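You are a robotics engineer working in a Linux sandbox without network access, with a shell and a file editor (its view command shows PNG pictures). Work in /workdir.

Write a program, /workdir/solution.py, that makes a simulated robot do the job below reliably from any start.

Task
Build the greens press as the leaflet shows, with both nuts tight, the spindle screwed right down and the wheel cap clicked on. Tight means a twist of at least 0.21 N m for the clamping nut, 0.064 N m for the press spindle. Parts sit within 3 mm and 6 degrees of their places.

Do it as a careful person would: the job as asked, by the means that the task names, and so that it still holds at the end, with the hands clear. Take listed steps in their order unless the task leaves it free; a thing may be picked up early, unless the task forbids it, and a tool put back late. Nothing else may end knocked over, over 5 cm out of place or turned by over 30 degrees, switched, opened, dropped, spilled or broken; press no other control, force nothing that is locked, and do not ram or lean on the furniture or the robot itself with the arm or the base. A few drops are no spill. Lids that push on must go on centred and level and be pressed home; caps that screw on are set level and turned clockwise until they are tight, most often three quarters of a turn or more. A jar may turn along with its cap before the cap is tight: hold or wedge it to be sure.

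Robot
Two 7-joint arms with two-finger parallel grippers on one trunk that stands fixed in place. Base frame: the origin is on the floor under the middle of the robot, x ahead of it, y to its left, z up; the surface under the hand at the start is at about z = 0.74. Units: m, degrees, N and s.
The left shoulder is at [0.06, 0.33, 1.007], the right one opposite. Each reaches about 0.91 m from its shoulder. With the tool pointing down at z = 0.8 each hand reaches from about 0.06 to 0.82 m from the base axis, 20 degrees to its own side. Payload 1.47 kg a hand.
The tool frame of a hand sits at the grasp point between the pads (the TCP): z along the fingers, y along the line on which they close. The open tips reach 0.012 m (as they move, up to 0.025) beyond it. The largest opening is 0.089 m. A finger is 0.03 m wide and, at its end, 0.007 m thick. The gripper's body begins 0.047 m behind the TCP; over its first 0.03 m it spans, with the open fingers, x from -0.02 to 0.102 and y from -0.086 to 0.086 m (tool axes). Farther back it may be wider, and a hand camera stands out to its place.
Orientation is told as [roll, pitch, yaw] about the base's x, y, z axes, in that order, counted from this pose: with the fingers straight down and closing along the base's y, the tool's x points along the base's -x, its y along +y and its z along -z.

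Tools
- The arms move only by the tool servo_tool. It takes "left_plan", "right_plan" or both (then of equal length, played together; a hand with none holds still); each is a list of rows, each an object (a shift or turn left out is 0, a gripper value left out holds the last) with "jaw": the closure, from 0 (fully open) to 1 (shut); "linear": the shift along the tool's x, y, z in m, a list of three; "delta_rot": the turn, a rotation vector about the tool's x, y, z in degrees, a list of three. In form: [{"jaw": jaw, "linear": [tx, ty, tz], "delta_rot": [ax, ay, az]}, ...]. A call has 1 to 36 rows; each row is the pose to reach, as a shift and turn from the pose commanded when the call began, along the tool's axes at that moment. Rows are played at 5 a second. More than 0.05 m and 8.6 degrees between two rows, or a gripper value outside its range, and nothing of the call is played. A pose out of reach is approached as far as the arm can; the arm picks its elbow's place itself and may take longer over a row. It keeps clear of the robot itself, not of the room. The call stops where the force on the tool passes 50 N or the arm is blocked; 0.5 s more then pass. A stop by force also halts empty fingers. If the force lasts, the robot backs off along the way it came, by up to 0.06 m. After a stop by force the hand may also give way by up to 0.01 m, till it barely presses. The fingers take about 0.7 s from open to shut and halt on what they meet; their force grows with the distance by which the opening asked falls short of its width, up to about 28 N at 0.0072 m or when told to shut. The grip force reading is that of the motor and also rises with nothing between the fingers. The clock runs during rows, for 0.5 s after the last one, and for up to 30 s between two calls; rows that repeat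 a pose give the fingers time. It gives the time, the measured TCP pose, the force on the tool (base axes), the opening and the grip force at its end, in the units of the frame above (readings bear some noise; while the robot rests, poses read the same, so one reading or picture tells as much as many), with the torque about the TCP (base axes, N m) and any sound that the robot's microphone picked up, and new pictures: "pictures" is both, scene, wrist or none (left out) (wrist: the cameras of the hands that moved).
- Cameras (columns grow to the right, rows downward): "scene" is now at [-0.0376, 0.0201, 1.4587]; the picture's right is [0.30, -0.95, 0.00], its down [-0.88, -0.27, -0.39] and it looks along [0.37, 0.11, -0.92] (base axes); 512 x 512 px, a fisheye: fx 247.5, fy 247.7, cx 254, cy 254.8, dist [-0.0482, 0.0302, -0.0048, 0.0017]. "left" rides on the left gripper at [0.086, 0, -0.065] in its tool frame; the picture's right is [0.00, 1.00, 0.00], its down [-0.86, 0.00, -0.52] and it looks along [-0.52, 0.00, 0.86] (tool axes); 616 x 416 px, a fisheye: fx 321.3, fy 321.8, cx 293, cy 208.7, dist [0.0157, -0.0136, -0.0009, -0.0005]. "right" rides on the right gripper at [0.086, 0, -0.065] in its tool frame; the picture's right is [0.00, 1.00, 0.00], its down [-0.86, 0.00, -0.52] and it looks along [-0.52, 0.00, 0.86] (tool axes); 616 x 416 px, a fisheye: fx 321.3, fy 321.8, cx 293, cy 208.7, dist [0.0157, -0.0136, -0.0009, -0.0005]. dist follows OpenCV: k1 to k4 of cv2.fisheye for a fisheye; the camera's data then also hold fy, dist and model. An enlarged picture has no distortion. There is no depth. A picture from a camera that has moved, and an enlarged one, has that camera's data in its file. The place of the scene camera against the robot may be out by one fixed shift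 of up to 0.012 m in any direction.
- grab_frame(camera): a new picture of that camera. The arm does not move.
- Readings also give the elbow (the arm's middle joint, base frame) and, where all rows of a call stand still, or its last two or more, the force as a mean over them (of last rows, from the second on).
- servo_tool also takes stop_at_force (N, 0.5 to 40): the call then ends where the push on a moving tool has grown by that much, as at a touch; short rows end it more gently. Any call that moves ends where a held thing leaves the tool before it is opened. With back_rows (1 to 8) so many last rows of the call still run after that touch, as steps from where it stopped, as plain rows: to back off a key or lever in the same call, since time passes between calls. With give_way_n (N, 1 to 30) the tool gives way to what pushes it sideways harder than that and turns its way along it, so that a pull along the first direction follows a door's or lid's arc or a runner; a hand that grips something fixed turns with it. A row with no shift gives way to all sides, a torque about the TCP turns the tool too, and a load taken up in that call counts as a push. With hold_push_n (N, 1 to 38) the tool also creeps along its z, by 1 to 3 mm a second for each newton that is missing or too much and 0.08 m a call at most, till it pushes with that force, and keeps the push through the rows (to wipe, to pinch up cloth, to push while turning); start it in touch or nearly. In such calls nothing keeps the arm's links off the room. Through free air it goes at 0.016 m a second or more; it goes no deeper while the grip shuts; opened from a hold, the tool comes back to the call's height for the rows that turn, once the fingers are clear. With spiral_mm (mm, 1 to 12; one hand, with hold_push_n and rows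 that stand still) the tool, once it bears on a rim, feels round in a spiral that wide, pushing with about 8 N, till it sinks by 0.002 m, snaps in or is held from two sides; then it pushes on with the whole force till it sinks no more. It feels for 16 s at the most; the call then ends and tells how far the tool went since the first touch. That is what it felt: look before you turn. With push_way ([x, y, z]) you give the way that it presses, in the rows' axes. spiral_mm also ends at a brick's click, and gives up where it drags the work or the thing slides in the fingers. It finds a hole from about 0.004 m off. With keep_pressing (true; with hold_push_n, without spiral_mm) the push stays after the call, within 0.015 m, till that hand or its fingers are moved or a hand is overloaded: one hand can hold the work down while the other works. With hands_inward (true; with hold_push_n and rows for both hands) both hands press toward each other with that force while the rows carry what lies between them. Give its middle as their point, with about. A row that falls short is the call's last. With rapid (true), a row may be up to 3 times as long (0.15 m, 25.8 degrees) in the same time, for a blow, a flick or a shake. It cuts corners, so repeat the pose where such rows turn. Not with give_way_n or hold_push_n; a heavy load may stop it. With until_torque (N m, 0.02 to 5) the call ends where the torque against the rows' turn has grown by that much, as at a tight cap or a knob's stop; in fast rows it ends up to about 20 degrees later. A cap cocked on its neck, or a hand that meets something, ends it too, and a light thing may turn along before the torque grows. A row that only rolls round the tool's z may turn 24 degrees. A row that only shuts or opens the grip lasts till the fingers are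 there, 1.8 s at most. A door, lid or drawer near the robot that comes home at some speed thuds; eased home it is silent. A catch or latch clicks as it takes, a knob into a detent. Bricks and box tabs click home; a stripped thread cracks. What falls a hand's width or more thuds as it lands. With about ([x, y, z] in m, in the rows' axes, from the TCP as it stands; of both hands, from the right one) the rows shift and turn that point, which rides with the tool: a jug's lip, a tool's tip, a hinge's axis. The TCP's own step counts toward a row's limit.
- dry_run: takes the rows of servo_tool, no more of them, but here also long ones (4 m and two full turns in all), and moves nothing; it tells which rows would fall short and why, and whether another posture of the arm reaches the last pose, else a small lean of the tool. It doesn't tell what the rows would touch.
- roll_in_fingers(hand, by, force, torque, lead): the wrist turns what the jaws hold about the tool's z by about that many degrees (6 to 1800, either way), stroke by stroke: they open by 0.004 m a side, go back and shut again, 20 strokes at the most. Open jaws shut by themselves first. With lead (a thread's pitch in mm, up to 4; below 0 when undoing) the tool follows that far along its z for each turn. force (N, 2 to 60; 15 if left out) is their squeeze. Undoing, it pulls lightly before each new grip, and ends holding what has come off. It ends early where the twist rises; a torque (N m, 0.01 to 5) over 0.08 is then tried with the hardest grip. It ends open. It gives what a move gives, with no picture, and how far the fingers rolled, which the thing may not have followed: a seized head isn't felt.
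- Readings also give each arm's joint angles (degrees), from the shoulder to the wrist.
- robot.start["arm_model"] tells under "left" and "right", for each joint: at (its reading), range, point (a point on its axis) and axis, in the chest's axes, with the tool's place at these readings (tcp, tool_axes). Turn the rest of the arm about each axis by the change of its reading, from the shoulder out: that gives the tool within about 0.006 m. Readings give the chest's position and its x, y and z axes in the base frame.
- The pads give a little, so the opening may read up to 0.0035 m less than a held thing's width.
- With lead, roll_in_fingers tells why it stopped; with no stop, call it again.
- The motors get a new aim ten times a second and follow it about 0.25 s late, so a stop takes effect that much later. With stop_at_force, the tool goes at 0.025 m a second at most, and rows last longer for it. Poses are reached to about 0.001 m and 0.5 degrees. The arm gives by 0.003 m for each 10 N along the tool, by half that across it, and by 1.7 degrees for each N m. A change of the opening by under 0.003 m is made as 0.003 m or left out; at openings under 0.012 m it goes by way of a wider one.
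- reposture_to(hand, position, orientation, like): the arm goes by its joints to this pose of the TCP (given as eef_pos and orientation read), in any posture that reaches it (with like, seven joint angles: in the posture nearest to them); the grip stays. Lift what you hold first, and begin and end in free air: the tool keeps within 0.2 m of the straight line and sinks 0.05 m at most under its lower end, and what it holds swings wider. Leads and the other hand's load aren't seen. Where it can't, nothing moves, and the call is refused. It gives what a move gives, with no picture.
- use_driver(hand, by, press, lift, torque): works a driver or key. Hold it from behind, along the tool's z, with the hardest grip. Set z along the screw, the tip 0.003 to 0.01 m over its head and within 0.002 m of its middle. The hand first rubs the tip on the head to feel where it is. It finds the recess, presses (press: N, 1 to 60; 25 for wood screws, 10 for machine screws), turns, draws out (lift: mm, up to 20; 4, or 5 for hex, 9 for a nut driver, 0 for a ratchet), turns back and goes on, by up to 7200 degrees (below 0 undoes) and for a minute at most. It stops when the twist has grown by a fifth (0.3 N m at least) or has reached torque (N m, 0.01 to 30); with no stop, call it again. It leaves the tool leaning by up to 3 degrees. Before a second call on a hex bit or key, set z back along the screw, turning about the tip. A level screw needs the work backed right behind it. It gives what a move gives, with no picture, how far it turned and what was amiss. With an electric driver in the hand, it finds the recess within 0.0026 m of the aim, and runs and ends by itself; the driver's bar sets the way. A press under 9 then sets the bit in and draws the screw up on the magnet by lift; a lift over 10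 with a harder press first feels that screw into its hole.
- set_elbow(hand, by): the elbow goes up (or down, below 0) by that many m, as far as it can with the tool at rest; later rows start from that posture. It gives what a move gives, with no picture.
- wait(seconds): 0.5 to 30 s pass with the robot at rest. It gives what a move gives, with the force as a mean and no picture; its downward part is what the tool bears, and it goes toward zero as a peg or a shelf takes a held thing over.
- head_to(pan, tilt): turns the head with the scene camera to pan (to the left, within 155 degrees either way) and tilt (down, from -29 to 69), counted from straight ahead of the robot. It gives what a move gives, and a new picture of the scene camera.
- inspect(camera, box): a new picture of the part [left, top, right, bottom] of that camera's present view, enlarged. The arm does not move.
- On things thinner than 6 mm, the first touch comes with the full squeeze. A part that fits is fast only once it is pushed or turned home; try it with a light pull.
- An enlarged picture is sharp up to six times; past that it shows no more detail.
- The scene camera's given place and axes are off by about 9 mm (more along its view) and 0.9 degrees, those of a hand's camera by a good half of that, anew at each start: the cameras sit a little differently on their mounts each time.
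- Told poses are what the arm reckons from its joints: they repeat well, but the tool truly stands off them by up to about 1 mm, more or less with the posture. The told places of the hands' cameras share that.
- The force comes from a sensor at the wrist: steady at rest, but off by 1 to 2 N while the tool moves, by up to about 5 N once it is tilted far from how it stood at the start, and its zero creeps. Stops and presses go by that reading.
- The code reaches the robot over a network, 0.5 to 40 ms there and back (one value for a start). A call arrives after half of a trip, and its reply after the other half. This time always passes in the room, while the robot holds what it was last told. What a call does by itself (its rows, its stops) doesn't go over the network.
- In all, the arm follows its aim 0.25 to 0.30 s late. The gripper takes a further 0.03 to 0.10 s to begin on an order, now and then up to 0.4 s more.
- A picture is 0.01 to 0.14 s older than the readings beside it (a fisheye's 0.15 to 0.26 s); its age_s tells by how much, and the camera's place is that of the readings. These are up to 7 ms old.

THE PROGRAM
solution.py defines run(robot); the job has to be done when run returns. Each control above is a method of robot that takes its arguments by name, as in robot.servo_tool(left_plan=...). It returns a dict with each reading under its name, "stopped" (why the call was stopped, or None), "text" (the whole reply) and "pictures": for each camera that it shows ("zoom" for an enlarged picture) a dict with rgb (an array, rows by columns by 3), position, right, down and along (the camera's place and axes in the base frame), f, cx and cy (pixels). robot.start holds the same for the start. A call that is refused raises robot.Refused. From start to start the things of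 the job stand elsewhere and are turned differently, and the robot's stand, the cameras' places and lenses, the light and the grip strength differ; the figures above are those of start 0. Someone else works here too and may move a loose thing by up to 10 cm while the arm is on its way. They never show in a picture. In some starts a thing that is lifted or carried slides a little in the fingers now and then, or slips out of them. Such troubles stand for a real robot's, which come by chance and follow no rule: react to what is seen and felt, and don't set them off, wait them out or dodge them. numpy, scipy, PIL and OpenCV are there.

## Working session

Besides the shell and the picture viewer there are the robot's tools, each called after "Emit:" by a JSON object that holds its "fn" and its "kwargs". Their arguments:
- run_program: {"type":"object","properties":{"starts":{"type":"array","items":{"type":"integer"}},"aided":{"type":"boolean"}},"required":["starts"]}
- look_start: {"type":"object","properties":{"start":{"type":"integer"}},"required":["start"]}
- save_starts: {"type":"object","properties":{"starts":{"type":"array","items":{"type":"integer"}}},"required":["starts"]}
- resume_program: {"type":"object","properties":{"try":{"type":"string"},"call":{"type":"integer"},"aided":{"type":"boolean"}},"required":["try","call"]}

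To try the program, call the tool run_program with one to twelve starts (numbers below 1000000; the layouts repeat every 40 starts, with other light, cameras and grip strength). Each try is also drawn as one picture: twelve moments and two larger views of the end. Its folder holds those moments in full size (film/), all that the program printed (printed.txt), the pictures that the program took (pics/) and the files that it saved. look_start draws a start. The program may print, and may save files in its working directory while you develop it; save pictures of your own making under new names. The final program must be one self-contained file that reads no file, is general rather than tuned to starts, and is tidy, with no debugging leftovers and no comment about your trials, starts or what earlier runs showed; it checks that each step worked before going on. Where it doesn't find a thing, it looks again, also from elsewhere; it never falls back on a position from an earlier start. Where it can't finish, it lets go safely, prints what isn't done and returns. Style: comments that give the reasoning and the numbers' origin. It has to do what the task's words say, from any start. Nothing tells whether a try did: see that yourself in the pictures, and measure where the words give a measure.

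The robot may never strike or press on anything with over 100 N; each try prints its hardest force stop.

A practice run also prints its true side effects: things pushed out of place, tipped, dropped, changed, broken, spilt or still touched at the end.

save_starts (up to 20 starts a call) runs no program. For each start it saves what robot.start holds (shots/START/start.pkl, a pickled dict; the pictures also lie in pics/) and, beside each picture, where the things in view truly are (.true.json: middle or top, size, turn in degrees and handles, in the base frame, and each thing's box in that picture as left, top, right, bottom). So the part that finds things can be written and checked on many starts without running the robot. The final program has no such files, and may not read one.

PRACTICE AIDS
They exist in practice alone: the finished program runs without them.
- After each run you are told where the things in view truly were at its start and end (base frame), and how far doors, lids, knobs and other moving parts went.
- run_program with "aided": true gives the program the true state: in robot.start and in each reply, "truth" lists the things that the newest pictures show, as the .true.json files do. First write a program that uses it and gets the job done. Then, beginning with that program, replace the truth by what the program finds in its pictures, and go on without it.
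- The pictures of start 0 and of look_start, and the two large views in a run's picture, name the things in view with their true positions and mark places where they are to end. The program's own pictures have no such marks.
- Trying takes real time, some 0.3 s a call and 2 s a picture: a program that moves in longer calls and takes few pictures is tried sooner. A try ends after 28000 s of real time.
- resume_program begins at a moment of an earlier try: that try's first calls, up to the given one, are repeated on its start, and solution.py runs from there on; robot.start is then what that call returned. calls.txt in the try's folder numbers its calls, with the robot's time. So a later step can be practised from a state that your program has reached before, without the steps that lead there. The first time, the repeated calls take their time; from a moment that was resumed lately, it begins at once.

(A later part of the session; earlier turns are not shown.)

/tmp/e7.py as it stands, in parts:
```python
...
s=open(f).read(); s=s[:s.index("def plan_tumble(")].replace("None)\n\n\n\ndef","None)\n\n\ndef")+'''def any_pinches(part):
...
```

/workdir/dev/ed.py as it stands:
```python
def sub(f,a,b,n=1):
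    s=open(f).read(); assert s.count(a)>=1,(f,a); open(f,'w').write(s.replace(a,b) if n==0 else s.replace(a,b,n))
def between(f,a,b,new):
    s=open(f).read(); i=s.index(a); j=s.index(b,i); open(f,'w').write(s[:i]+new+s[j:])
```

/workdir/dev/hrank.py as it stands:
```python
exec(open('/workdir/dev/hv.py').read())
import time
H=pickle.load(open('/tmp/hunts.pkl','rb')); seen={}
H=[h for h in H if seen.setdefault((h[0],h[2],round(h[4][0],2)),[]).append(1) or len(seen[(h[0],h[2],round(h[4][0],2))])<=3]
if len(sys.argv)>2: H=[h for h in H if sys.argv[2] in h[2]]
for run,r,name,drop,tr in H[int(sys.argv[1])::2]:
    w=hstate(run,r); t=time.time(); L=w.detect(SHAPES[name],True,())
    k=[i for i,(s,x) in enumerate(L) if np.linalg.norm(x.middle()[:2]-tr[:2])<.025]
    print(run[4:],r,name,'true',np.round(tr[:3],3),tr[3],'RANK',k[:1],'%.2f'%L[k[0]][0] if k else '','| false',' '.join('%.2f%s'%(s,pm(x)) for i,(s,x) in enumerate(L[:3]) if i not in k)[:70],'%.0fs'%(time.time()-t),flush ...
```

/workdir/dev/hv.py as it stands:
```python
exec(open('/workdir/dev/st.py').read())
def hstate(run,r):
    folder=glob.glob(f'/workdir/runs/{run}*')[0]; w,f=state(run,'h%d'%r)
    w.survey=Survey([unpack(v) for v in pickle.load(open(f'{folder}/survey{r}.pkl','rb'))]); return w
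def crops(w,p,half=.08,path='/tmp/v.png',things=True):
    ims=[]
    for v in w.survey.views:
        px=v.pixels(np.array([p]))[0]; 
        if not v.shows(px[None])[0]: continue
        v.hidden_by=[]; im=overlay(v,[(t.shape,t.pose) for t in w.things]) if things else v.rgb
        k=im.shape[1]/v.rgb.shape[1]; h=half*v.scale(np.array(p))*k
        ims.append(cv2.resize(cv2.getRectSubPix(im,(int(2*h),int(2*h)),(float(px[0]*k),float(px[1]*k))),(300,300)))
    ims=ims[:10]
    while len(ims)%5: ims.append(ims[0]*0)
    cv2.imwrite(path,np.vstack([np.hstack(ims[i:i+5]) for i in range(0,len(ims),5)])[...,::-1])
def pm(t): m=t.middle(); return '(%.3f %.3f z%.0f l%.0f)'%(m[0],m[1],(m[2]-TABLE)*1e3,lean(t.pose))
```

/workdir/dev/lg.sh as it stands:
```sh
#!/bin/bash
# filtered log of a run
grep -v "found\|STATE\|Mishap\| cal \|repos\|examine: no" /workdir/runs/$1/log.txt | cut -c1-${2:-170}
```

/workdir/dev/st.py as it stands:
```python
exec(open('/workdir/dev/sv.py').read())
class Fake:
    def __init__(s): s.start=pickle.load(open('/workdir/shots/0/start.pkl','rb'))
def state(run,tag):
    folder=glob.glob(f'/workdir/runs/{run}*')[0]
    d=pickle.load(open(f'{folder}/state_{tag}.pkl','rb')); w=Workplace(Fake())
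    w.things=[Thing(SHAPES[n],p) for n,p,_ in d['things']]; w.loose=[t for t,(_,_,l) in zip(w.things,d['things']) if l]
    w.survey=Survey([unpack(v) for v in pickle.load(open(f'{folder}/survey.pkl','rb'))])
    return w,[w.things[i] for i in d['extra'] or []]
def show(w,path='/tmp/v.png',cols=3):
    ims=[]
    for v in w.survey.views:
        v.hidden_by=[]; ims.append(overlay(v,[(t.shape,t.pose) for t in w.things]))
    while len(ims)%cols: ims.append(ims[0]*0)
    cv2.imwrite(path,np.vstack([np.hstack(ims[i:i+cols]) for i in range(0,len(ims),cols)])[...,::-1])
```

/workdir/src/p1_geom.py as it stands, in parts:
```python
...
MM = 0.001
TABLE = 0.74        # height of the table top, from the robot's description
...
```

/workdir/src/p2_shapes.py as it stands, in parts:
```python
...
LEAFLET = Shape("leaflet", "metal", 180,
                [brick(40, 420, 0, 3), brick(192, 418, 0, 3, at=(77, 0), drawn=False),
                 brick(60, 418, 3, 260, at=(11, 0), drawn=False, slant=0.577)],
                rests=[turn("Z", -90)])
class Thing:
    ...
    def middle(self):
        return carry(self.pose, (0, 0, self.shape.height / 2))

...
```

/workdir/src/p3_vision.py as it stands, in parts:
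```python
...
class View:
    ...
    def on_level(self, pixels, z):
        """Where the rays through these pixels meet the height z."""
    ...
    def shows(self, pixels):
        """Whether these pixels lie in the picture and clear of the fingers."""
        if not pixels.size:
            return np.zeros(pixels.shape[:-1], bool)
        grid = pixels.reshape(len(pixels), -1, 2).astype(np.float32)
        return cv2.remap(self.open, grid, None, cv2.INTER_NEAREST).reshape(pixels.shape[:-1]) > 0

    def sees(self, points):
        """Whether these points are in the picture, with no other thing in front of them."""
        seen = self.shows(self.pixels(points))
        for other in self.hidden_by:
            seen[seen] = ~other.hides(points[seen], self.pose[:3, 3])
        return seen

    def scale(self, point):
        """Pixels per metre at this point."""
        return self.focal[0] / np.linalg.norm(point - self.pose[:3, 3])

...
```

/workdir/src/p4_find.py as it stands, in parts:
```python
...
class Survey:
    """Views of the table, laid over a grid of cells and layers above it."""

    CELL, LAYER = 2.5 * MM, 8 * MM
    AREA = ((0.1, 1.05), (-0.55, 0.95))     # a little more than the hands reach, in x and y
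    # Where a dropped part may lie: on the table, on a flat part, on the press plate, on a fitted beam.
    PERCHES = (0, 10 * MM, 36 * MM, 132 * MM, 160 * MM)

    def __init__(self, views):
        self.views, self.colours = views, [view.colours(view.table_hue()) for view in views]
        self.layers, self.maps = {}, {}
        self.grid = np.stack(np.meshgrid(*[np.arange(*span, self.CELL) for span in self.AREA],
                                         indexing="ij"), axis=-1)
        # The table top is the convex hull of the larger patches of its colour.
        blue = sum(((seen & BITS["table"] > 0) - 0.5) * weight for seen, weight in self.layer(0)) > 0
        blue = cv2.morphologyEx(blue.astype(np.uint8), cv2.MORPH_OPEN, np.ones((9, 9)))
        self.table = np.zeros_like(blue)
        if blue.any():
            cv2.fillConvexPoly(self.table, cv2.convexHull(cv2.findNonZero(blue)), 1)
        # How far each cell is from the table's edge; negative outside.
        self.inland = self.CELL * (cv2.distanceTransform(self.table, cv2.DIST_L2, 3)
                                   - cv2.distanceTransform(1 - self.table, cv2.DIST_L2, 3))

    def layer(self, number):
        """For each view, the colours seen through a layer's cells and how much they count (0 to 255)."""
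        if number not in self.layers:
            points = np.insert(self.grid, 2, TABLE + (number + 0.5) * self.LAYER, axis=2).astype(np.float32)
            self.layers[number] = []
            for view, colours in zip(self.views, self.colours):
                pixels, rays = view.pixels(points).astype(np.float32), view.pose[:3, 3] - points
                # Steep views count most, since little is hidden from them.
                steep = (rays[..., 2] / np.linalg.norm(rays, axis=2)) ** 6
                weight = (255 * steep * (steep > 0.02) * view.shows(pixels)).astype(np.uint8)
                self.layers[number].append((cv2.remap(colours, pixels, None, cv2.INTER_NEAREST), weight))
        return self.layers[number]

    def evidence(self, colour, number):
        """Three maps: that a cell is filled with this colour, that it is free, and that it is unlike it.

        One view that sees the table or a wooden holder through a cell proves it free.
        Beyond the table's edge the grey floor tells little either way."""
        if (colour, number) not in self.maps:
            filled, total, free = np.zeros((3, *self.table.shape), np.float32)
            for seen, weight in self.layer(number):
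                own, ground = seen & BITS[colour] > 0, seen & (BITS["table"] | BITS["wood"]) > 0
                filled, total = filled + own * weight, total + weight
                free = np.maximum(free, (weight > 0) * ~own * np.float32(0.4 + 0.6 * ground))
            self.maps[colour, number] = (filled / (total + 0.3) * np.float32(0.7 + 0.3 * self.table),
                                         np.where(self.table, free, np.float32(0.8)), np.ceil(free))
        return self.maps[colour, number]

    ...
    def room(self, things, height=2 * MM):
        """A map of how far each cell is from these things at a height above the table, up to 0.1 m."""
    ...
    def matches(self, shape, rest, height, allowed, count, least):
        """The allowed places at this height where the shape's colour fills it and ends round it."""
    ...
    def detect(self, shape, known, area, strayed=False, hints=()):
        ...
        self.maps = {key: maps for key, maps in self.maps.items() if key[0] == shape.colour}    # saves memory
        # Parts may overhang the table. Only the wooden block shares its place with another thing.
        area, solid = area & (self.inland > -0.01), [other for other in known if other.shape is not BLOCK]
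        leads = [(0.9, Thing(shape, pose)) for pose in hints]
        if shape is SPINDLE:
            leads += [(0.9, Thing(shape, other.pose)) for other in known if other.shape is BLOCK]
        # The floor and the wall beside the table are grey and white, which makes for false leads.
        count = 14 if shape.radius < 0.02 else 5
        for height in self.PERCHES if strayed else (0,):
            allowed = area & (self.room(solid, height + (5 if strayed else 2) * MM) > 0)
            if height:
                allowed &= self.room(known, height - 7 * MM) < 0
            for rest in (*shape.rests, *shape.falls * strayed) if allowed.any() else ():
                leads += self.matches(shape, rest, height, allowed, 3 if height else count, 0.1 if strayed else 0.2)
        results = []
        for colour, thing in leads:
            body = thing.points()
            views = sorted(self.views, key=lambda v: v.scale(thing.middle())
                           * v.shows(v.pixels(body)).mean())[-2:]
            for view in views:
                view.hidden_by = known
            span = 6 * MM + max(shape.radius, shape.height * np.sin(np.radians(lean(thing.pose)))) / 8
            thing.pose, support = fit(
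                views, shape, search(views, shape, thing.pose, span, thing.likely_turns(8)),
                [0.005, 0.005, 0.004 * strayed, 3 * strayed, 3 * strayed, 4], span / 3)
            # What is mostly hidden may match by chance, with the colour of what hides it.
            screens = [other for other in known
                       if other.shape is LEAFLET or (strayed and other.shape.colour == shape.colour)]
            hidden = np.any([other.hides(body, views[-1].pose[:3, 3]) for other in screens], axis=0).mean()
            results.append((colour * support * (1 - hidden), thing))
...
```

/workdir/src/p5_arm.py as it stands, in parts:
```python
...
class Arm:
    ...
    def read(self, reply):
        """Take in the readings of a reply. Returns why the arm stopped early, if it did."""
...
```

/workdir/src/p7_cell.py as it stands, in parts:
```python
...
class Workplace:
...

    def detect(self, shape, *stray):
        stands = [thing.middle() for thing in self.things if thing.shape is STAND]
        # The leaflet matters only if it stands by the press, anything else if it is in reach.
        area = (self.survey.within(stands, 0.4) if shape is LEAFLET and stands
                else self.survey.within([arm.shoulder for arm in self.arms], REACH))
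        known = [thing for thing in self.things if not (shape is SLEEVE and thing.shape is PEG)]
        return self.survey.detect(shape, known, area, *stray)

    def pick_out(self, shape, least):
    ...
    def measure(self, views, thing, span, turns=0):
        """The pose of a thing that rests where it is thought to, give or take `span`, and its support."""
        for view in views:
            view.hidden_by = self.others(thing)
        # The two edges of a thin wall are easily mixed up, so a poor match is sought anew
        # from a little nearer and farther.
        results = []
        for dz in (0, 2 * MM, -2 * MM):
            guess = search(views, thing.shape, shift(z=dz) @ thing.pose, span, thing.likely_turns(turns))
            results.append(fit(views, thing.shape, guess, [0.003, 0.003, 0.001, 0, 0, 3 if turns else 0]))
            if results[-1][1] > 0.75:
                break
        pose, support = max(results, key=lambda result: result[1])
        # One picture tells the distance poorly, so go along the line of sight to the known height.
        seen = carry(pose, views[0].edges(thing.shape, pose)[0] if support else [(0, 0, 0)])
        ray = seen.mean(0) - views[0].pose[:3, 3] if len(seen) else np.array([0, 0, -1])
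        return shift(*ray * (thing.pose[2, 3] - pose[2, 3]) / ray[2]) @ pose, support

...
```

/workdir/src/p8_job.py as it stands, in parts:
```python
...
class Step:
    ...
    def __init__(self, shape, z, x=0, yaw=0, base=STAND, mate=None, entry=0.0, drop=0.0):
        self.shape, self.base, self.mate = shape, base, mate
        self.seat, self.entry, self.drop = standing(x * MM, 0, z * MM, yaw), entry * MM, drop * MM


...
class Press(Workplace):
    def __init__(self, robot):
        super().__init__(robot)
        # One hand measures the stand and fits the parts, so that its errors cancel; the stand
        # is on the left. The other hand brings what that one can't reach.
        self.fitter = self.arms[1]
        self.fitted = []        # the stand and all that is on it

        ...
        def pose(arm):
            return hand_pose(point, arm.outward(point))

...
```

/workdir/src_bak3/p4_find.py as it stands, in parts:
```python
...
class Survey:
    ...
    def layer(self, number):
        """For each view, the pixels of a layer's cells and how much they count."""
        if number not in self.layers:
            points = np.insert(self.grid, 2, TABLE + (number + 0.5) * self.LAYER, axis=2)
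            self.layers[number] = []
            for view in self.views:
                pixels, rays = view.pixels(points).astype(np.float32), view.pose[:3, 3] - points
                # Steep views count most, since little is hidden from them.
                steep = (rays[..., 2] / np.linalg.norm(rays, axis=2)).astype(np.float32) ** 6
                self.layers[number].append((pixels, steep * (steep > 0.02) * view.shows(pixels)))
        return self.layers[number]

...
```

```bash
cd /workdir; cat dev/ed.py; cat > /tmp/e.py <<'EOF'
exec(open('/workdir/dev/ed.py').read())
sub('p4_find','''    """Views of the table, laid over a grid of cells and layers above it."""
''','''    """Views of the table, laid over a grid of cells and layers above it.

    The colours of `screens` are not taken for those of the cells that they hide."""
''')
sub('p4_find','def __init__(self, views):','def __init__(self, views, screens=()):')
sub('p4_find','''        # The table top is the convex hull''','''        solid = [self.room(screens, (number + 0.5) * self.LAYER) < 1.5 * MM
                 for number in range(33 if screens else 0)]     # up to the leaflet's top
        self.skylines = [self.skyline(view, solid) for view in views]
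        # The table top is the convex hull''')
sub('p4_find','for seen, weight in self.layer(0)) > 0','for seen, weight, _ in self.layer(0)) > 0')
between('p4_find','    def layer(self, number):','    def evidence(','''    def skyline(self, view, solid):
        """For each pixel, the highest layer in which its ray goes through a solid cell."""
        eye, highest = view.pose[:3, 3], np.zeros(view.open.shape, np.uint8)
        ground = view.on_level(np.dstack(np.indices(highest.shape)[::-1]), TABLE)
        for number, cells in enumerate(solid):
            points = ground + (eye - ground) * (number + 0.5) * self.LAYER / (eye[2] - TABLE)
            places = ((points[..., 1::-1] - self.grid[0, 0, ::-1]) / self.CELL).astype(np.float32)
            highest[cv2.remap(cells.astype(np.uint8), places, None, cv2.INTER_NEAREST) > 0] = number
        return highest

    def layer(self, number):
        """For each view: the colours seen at a layer's cells, their weight, and if nothing is in front."""
        if number not in self.layers:
            points = np.insert(self.grid, 2, TABLE + (number + 0.5) * self.LAYER, axis=2).astype(np.float32)
            self.layers[number] = []
            for view, colours, skyline in zip(self.views, self.colours, self.skylines):
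                pixels, rays = view.pixels(points).astype(np.float32), view.pose[:3, 3] - points
                # Steep views count most, since little is hidden from them.
                steep = (rays[..., 2] / np.linalg.norm(rays, axis=2)) ** 6
                weight = (255 * steep * (steep > 0.02) * view.shows(pixels)).astype(np.uint8)
                seen, highest = (cv2.remap(image, pixels, None, cv2.INTER_NEAREST)
                                 for image in (colours, skyline))
                self.layers[number].append((seen, weight, highest <= number))
        return self.layers[number]

''')
sub('p4_find','for seen, weight in self.layer(number):','for seen, weight, clear in self.layer(number):')
sub('p4_find','filled, total = filled + own * weight, total + weight','filled, total = filled + own * clear * weight, total + clear * weight')
sub('p4_find','''        for height in self.PERCHES if strayed else (0,):
''','''        if strayed:     # the leaflet's drawings look like parts, and nothing stays on its slope
            area &= self.room([other for other in known if other.shape is LEAFLET]) > 0.012
        for height in self.PERCHES if strayed else (0,):
''')
sub('p4_find','''            views = sorted(self.views, key=lambda v: v.scale(thing.middle())
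                           * v.shows(v.pixels(body)).mean())[-2:]
            for view in views:
                view.hidden_by = known
''','''            views = sorted(self.views, key=lambda view: view.scale(thing.middle())
                           * view.sees(body[:30]).mean())[-2:]
''')
sub('p4_find','''        results = []
        for colour, thing in leads:''','''        for view in self.views:
            view.hidden_by = known
        results = []
        for colour, thing in leads:''')
sub('p7_cell','''    def detect(self, shape, *stray):
''','''    def detect(self, shape, hints, strayed=False):
''')
sub('p7_cell','''        return self.survey.detect(shape, known, area, *stray)
''','''        survey = Survey(self.survey.views, known) if strayed else self.survey
        return survey.detect(shape, known, area, strayed, hints)
''')
EOF
python3 /tmp/e.py; sed -i 's/w.detect(SHAPES\[name\],True,())/w.detect(SHAPES[name],(),True)/' dev/hrank.py
(python3 dev/hrank.py 0 > /tmp/h0 2>&1 & python3 dev/hrank.py 1 > /tmp/h1 2>&1; wait); sort /tmp/h0 /tmp/h1 | cut -c1-190
```

```text
def sub(f,a,b,n=1):
    s=open(f).read(); assert s.count(a)>=1,(f,a); open(f,'w').write(s.replace(a,b) if n==0 else s.replace(a,b,n))
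def between(f,a,b,new):
    s=open(f).read(); i=s.index(a); j=s.index(b,i); open(f,'w').write(s[:i]+new+s[j:])
                                                   ^^^^^
                                                   ^^^^^
                                      ~~~~~~~~^^^^^^^^^^^^^^^^^^^^^^
                                      ~~~~~~~~^^^^^^^^^^^^^^^^^^^^^^
           ~~~~~~~~~~~~~~~~~~^^^^^^^^^^^^^^^^^^^^^^^^^^^^
           ~~~~~~~~~~~~~~~~~~^^^^^^^^^^^^^^^^^^^^^^^^^^^^
    leads = [(0.9, Thing(shape, pose)) for pose in hints]
    leads = [(0.9, Thing(shape, pose)) for pose in hints]
    return self.survey.detect(shape, known, area, *stray)
    return self.survey.detect(shape, known, area, *stray)
    w=hstate(run,r); t=time.time(); L=w.detect(SHAPES[name],(),True)
    w=hstate(run,r); t=time.time(); L=w.detect(SHAPES[name],(),True)
  File "/workdir/dev/hrank.py", line 7, in <module>
  File "/workdir/dev/hrank.py", line 7, in <module>
  File "/workdir/src/p4_find.py", line 109, in detect
  File "/workdir/src/p4_find.py", line 109, in detect
  File "/workdir/src/p7_cell.py", line 137, in detect
  File "/workdir/src/p7_cell.py", line 137, in detect
Traceback (most recent call last):
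Traceback (most recent call last):
TypeError: 'bool' object is not iterable
TypeError: 'bool' object is not iterableTraceback (most recent call last):
  File "/tmp/e.py", line 2, in <module>
    sub('p4_find','''    """Views of the table, laid over a grid of cells and layers above it."""
    ~~~^^^^^^^^^^^^^^^^^^^^^^^^^^^^^^^^^^^^^^^^^^^^^^^^^^^^^^^^^^^^^^^^^^^^^^^^^^^^^^^^^^^^^^^^^^
    ''','''    """Views of the table, laid over a grid of cells and layers above it.
    ^^^^^^^^^^^^^^^^^^^^^^^^^^^^^^^^^^^^^^^^^^^^^^^^^^^^^^^^^^^^^^^^^^^^^^^^^^^^^^^^
    
    
        The colours of `screens` are not taken for those of the cells that they hide."""
        ^^^^^^^^^^^^^^^^^^^^^^^^^^^^^^^^^^^^^^^^^^^^^^^^^^^^^^^^^^^^^^^^^^^^^^^^^^^^^^^^
    ''')
    ^^^^
  File "<string>", line 2, in sub
FileNotFoundError: [Errno 2] No such file or directory: 'p4_find'
```

```bash
cd /workdir; cat > dev/ed.py <<'EOF'
def _p(f): return f if '/' in f else '/workdir/src/%s.py'%f
def sub(f,a,b,n=1):
    f=_p(f); s=open(f).read(); assert s.count(a)>=1,(f,a); open(f,'w').write(s.replace(a,b) if n==0 else s.replace(a,b,n))
def between(f,a,b,new):
    f=_p(f); s=open(f).read(); i=s.index(a); j=s.index(b,i); open(f,'w').write(s[:i]+new+s[j:])
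EOF
python3 /tmp/e.py && (python3 dev/hrank.py 0 > /tmp/h0 2>&1 & python3 dev/hrank.py 1 > /tmp/h1 2>&1; wait); sort /tmp/h0 /tmp/h1 | cut -c1-190
```

```text
                                      ~~~~~~~~^^^^^^^^^^^^^^^^^^^^^^
                                      ~~~~~~~~^^^^^^^^^^^^^^^^^^^^^^
                   ^^^^^^^^^^
                   ^^^^^^^^^^
             ~~~~~~^^^^^^^^^^^^^^^^^^^^^^^^^^
             ~~~~~~^^^^^^^^^^^^^^^^^^^^^^^^^^
             ~~~~~~~~~^^^^^^^^^^^^^^^^^^^^^^^^^^^^^^^^^^^^^^
             ~~~~~~~~~^^^^^^^^^^^^^^^^^^^^^^^^^^^^^^^^^^^^^^
    room = np.full(self.table.shape, 0.1)
    room = np.full(self.table.shape, 0.1)
    solid = [self.room(screens, (number + 0.5) * self.LAYER) < 1.5 * MM
    solid = [self.room(screens, (number + 0.5) * self.LAYER) < 1.5 * MM
    survey = Survey(self.survey.views, known) if strayed else self.survey
    survey = Survey(self.survey.views, known) if strayed else self.survey
    w=hstate(run,r); t=time.time(); L=w.detect(SHAPES[name],(),True)
    w=hstate(run,r); t=time.time(); L=w.detect(SHAPES[name],(),True)
  File "/workdir/dev/hrank.py", line 7, in <module>
  File "/workdir/dev/hrank.py", line 7, in <module>
  File "/workdir/src/p4_find.py", line 20, in __init__
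  File "/workdir/src/p4_find.py", line 20, in __init__
  File "/workdir/src/p4_find.py", line 81, in room
  File "/workdir/src/p4_find.py", line 81, in room
  File "/workdir/src/p7_cell.py", line 137, in detect
  File "/workdir/src/p7_cell.py", line 137, in detect
AttributeError: 'Survey' object has no attribute 'table'
AttributeError: 'Survey' object has no attribute 'table'
Traceback (most recent call last):
Traceback (most recent call last):
```

```bash
cd /workdir; sed -i 's/room = np.full(self.table.shape, 0.1)/room = np.full(self.grid.shape[:2], 0.1)/' src/p4_find.py; (python3 dev/hrank.py 0 > /tmp/h0 2>&1 & python3 dev/hrank.py 1 > /tmp/h1 2>&1; wait); sort /tmp/h0 /tmp/h1 | cut -c1-190
```

```text
start256 1 cross trivet true [ 0.533  0.35  16.   ] 0 RANK [0] 0.70 | false 0.18(0.507 0.836 z6 l2) 0.15(0.570 0.830 z8 l2) 19s
start256 2 short spacer true [ 0.403 -0.218  8.   ] 0 RANK [0] 0.54 | false 0.46(0.570 0.252 z46 l90) 0.42(0.574 0.232 z43 l0) 28s
start257 1 strainer cup true [ 0.489  0.354 39.   ] 8 RANK [0] 0.34 | false 0.22(0.640 -0.033 z38 l1) 0.18(0.687 0.135 z65 l0) 20s
start257 10 hand wheel true [0.454 0.075 9.   ] 180 RANK [0] 0.87 | false 0.16(0.412 0.059 z50 l90) 31s
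start257 11 hand wheel true [ 0.431 -0.149 66.   ] 71 RANK []  | false 0.82(0.495 0.223 z10 l179) 0.23(0.484 0.249 z50 l92) 0.21(0.496 0.215  38s
start257 12 hand wheel true [ 0.496  0.225 35.   ] 169 RANK [0] 0.84 | false 0.27(0.513 0.203 z49 l88) 40s
start257 2 long sleeve true [ 0.706  0.384 10.   ] 90 RANK [0] 0.90 | false 0.51(0.702 0.135 z73 l2) 0.49(0.619 0.234 z49 l89) 31s
start257 3 long sleeve true [ 0.376 -0.155 10.   ] 90 RANK [0] 0.81 | false 0.54(0.623 0.237 z45 l90) 0.48(0.706 0.153 z73 l1) 33s
start257 4 square bush true [ 0.445  0.051 18.   ] 90 RANK [0] 0.72 | false 0.21(0.621 -0.204 z26 l91) 0.17(0.492 -0.194 z28 l91) 29s
start257 5 cross beam true [0.489 0.185 6.   ] 0 RANK [0] 0.93 | false 0.15(0.641 0.220 z136 l2) 0.12(0.612 0.268 z167 l2) 22s
start257 6 thick washer true [ 0.484 -0.198  4.   ] 0 RANK [0] 0.86 | false 0.78(0.631 -0.040 z3 l1) 0.39(0.632 -0.046 z15 l91) 27s
start257 7 clamping nut true [ 0.602 -0.274  8.   ] 0 RANK [0] 0.80 | false 0.63(0.758 0.141 z3 l2) 0.40(0.503 -0.029 z24 l92) 35s
start258 3 square bush true [ 0.613 -0.245 13.   ] 180 RANK [0] 0.53 | false 0.21(0.275 -0.091 z30 l89) 0.20(0.333 -0.341 z19 l91) 26s
start259 3 long sleeve true [ 0.554  0.344 55.   ] 0 RANK [2] 0.46 | false 0.61(0.510 0.111 z46 l91) 0.51(0.501 0.047 z49 l90) 29s
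start259 4 long sleeve true [ 0.554  0.344 55.   ] 0 RANK [0] 0.61 | false 0.52(0.478 0.110 z46 l91) 0.50(0.501 0.048 z47 l90) 35s
start259 5 short spacer true [ 0.428 -0.035  8.   ] 0 RANK [1] 0.51 | false 0.53(0.514 0.117 z46 l88) 0.43(0.544 0.122 z48 l0) 24s
start260 1 short spacer true [ 0.588  0.064 20.   ] 90 RANK [1] 0.46 | false 0.63(0.537 0.233 z17 l93) 0.43(0.597 0.193 z46 l90) 22s
start260 2 short spacer true [ 0.588  0.064 20.   ] 90 RANK []  | false 0.45(0.702 0.108 z21 l90) 0.39(0.592 0.176 z48 l91) 0.33(0.693 -0.314  22s
start260 3 short spacer true [ 0.588  0.064 20.   ] 90 RANK []  | false 0.42(0.690 0.108 z21 l90) 0.35(0.880 -0.314 z11 l94) 0.35(0.897 -0.315 25s
start261 1 cross trivet true [0.547 0.594 6.   ] 0 RANK [0] 0.52 | false 0.19(0.562 0.834 z8 l2) 14s
start261 10 wheel cap true [ 0.4   -0.064  7.   ] 180 RANK [0] 0.81 | false 0.78(0.652 0.213 z44 l3) 0.68(0.637 0.289 z41 l1) 24s
start261 2 cross trivet true [0.547 0.594 6.   ] 0 RANK [0] 0.53 | false 0.21(0.558 0.835 z7 l1) 17s
start261 3 cross trivet true [0.547 0.594 6.   ] 0 RANK [0] 0.52 | false 0.24(0.576 0.835 z7 l2) 20s
start261 8 press plate true [ 0.628  0.021 38.   ] 0 RANK [0] 0.91 | false 0.46(0.636 0.242 z68 l126) 0.39(0.617 0.256 z67 l126) 24s
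start261 9 press spindle true [ 0.53  0.2  58.  ] 0 RANK []  | false 0.46(0.557 0.314 z58 l1) 0.45(0.571 0.172 z48 l78) 0.45(0.543 0.297 z5 35s
```

```bash
cd /workdir; dev/lg.sh 044_start261 200 | sed -n '/DROP press spindle/,/step 16/p' | head -30; cat > /tmp/a.py <<'EOF'
exec(open('/workdir/dev/hv.py').read())
w=hstate('044_start260',3); crops(w,(0.588,0.064,TABLE+.02),.05,'/tmp/v1.png',False)
w=hstate('044_start261',9); crops(w,(0.53,0.2,TABLE+.058),.1,'/tmp/v2.png',False)
w=hstate('044_start261',10); crops(w,(0.652,0.213,TABLE+.044),.05,'/tmp/v3.png',False)
cv2.imwrite('/tmp/v.png',np.vstack([cv2.imread('/tmp/v%d.png'%i) for i in (1,2,3)]))
EOF
python3 /tmp/a.py
```

```text
DROP press spindle row 9 (0.562 0.218 z229 lean0 b-30)
TROUBLE the press spindle has slipped out
=== step 15 press spindle t2353 call 948
  HUNT press spindle 17s round 9 0.64(0.530 0.201 z58 lean1 b0) 0.49(0.543 0.199 z79 lean0 b0) 0.42(0.779 0.243 z55 lean0 b-0) 0.41(0.795 0.085 z58 lean1 b0) 0.37(0.780 0.275 z51 lean79 b95)
  o163 IDENT spindle at [0.53  0.201 0.753] -> 0.81 (0.530 0.200 z58 lean0 b-0)  4s
 pick press spindle left (0.530 0.200 z58 lean0 b-0) [-150.  -60.   -0.] w32 roomy t2433 call 974
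  o164 sight spindle [0.9 0.9 0.0|0.0 0.0 -0.0] 0.77
  o165 take spindle [-4.5 -2.9 0.0|-0.0 -0.0 -0.0] 0.73
 set down (0.524 -0.164 z7 lean80 b135) [-45.  20.  -0.] 
   #986 servo l {'stop_at_force': 5} z31.1 F [1.9, 0.7, -0.8] w 0.0319 stopped in row 12 (left hand): FORCE;  
  o166 let_go spindle [-1.3 -0.4 0.0|-0.0 -0.0 1.2] 0.70
 pick press spindle left (0.489 -0.133 z15 lean80 b136) [-44.  30.  -0.] w32 roomy t2471 call 991
  o167 sight spindle [0.6 0.2 0.0|0.0 -0.0 0.1] 0.78
  o168 take spindle [-0.1 -0.4 0.0|0.0 0.0 -0.5] 0.75
 set down (0.488 -0.128 z0 lean0 b-120) [ 90. -50.   0.] 
   #1002 servo l {'stop_at_force': 5} z81.2 F [2.2, 1.3, -1.2] w 0.0313 stopped in row 13 (left hand): FORCE;  
  o169 let_go spindle [0.7 -3.1 0.0|-0.0 0.0 -0.0] 0.81
 pick press spindle left (0.489 -0.131 z47 lean0 b-120) [-45.  -0.  -0.] w32 roomy t2491 call 1007
  o170 sight spindle [-0.6 2.5 0.0|0.0 -0.0 0.0] 0.86
  o171 take spindle [-0.5 0.7 0.0|0.0 -0.0 0.0] 0.94
  o172 feel_load spindle [0.2 -0.5 0.0|0.0 0.0 0.2] 0.86
  o173 aim_at bush [0.2 0.9 0.0|0.0 0.0 0.0] 0.75
   #1021 servo l {'stop_at_force': 5} z200.1 F [1.9, 0.8, -3.3] w 0.0315 stopped in row 21 (left hand): FORCE;  
  o174 let_go spindle [0.3 -0.8 0.0|0.0 0.0 -0.0] 0.93
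  off [0.4 0.0 0.0|0.0 0.0 180.0]
  o175 screw_down spindle [0.1 0.1 0.0|0.0 0.0 -0.0] 0.91
   #1032 roll_ l {'by': 1800, 'force': 15, 'torque': 0.1, 'lead': 1.5} z195.4 F [2.0, 1.2, -1.3] w 0.0481 fingers rolled: 1060.0 | strokes: 7 
   #1035 roll_ l {'by': 1800, 'force': 15, 'torque': 0.1, 'lead': 1.5} z191.3 F [1.9, 1.0, -1.4] w 0.0481 fingers rolled: 1060.0 | strokes: 7 
   #1038 roll_ l {'by': 1800, 'force': 15, 'torque': 0.1, 'lead': 1.5} z191.7 F [2.1, 1.0, -1.7] w 0.0477 fingers rolled: 20.0 | strokes: 2 | stopped: the twist at the wrist rose to the torque asked f
  top press spindle -3.2 (seat 113.6)
```

View /tmp/v.png

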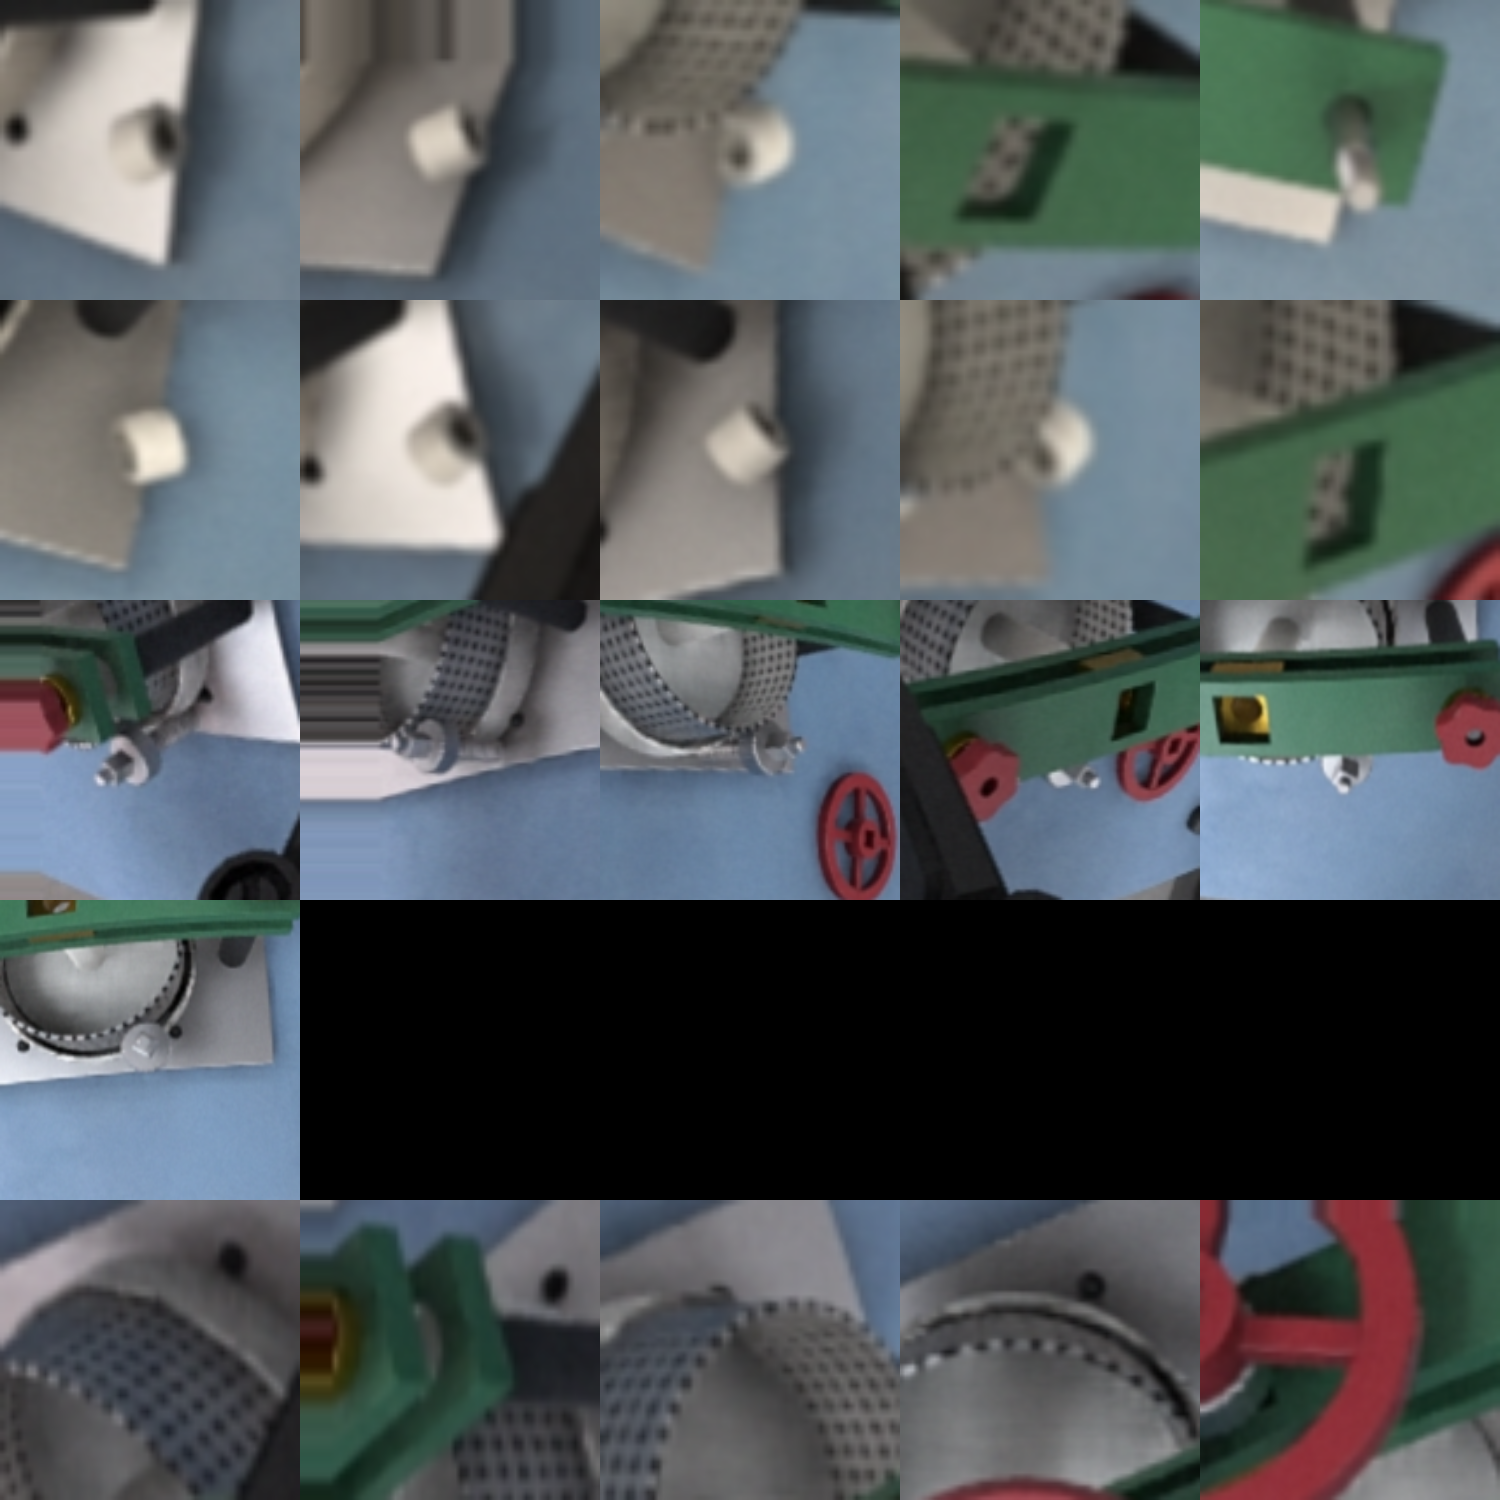

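```bash
cd /workdir; cat > /tmp/e.py <<'EOF'
exec(open('/workdir/dev/ed.py').read())
between('p4_find','''        # The floor and the wall beside''','''        for view in self.views:
            view.hidden_by''','''        # The floor, the wall and the stand are grey and white, which makes for many false leads.
        many = 14 if shape.radius < 0.02 else 5
        if strayed:     # the leaflet's drawings look like parts, and nothing stays on its slope
            area &= self.room([other for other in known if other.shape is LEAFLET]) > 0.012
        for height in self.PERCHES if strayed else (0,):
            allowed = area & (self.room(solid, height + (5 if strayed else 2) * MM) > 0)
            if height:
                allowed &= self.room(known, height - 7 * MM) < 0
            count, least = many if height < 0.02 else 3, 0.1 if strayed else 0.2
            for rest in (*shape.rests, *shape.falls * strayed) if allowed.any() else ():
                leads += self.matches(shape, rest, height, allowed, count, least)
''')
EOF
python3 /tmp/e.py; for s in spacer spindle; do (python3 dev/hrank.py 0 $s > /tmp/h0 2>&1 & python3 dev/hrank.py 1 $s > /tmp/h1 2>&1; wait); sort /tmp/h0 /tmp/h1 | cut -c1-190; done
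```

```text
start256 2 short spacer true [ 0.403 -0.218  8.   ] 0 RANK [0] 0.54 | false 0.46(0.570 0.252 z46 l90) 0.42(0.574 0.232 z43 l0) 26s
start259 5 short spacer true [ 0.428 -0.035  8.   ] 0 RANK [3] 0.51 | false 0.58(0.554 0.180 z23 l90) 0.53(0.514 0.117 z46 l88) 0.51(0.462 0.154 z 26s
start260 1 short spacer true [ 0.588  0.064 20.   ] 90 RANK [0] 0.75 | false 0.63(0.537 0.233 z17 l93) 0.48(0.544 0.161 z24 l96) 25s
start260 2 short spacer true [ 0.588  0.064 20.   ] 90 RANK [0] 0.52 | false 0.45(0.702 0.108 z21 l90) 0.39(0.592 0.176 z48 l91) 26s
start260 3 short spacer true [ 0.588  0.064 20.   ] 90 RANK [1] 0.51 | false 0.59(0.563 0.156 z23 l94) 0.51(0.555 0.073 z20 l89) 26s
start261 9 press spindle true [ 0.53  0.2  58.  ] 0 RANK [0] 0.73 | false 0.62(0.611 0.322 z58 l3) 0.62(0.625 0.170 z58 l1) 36s
```

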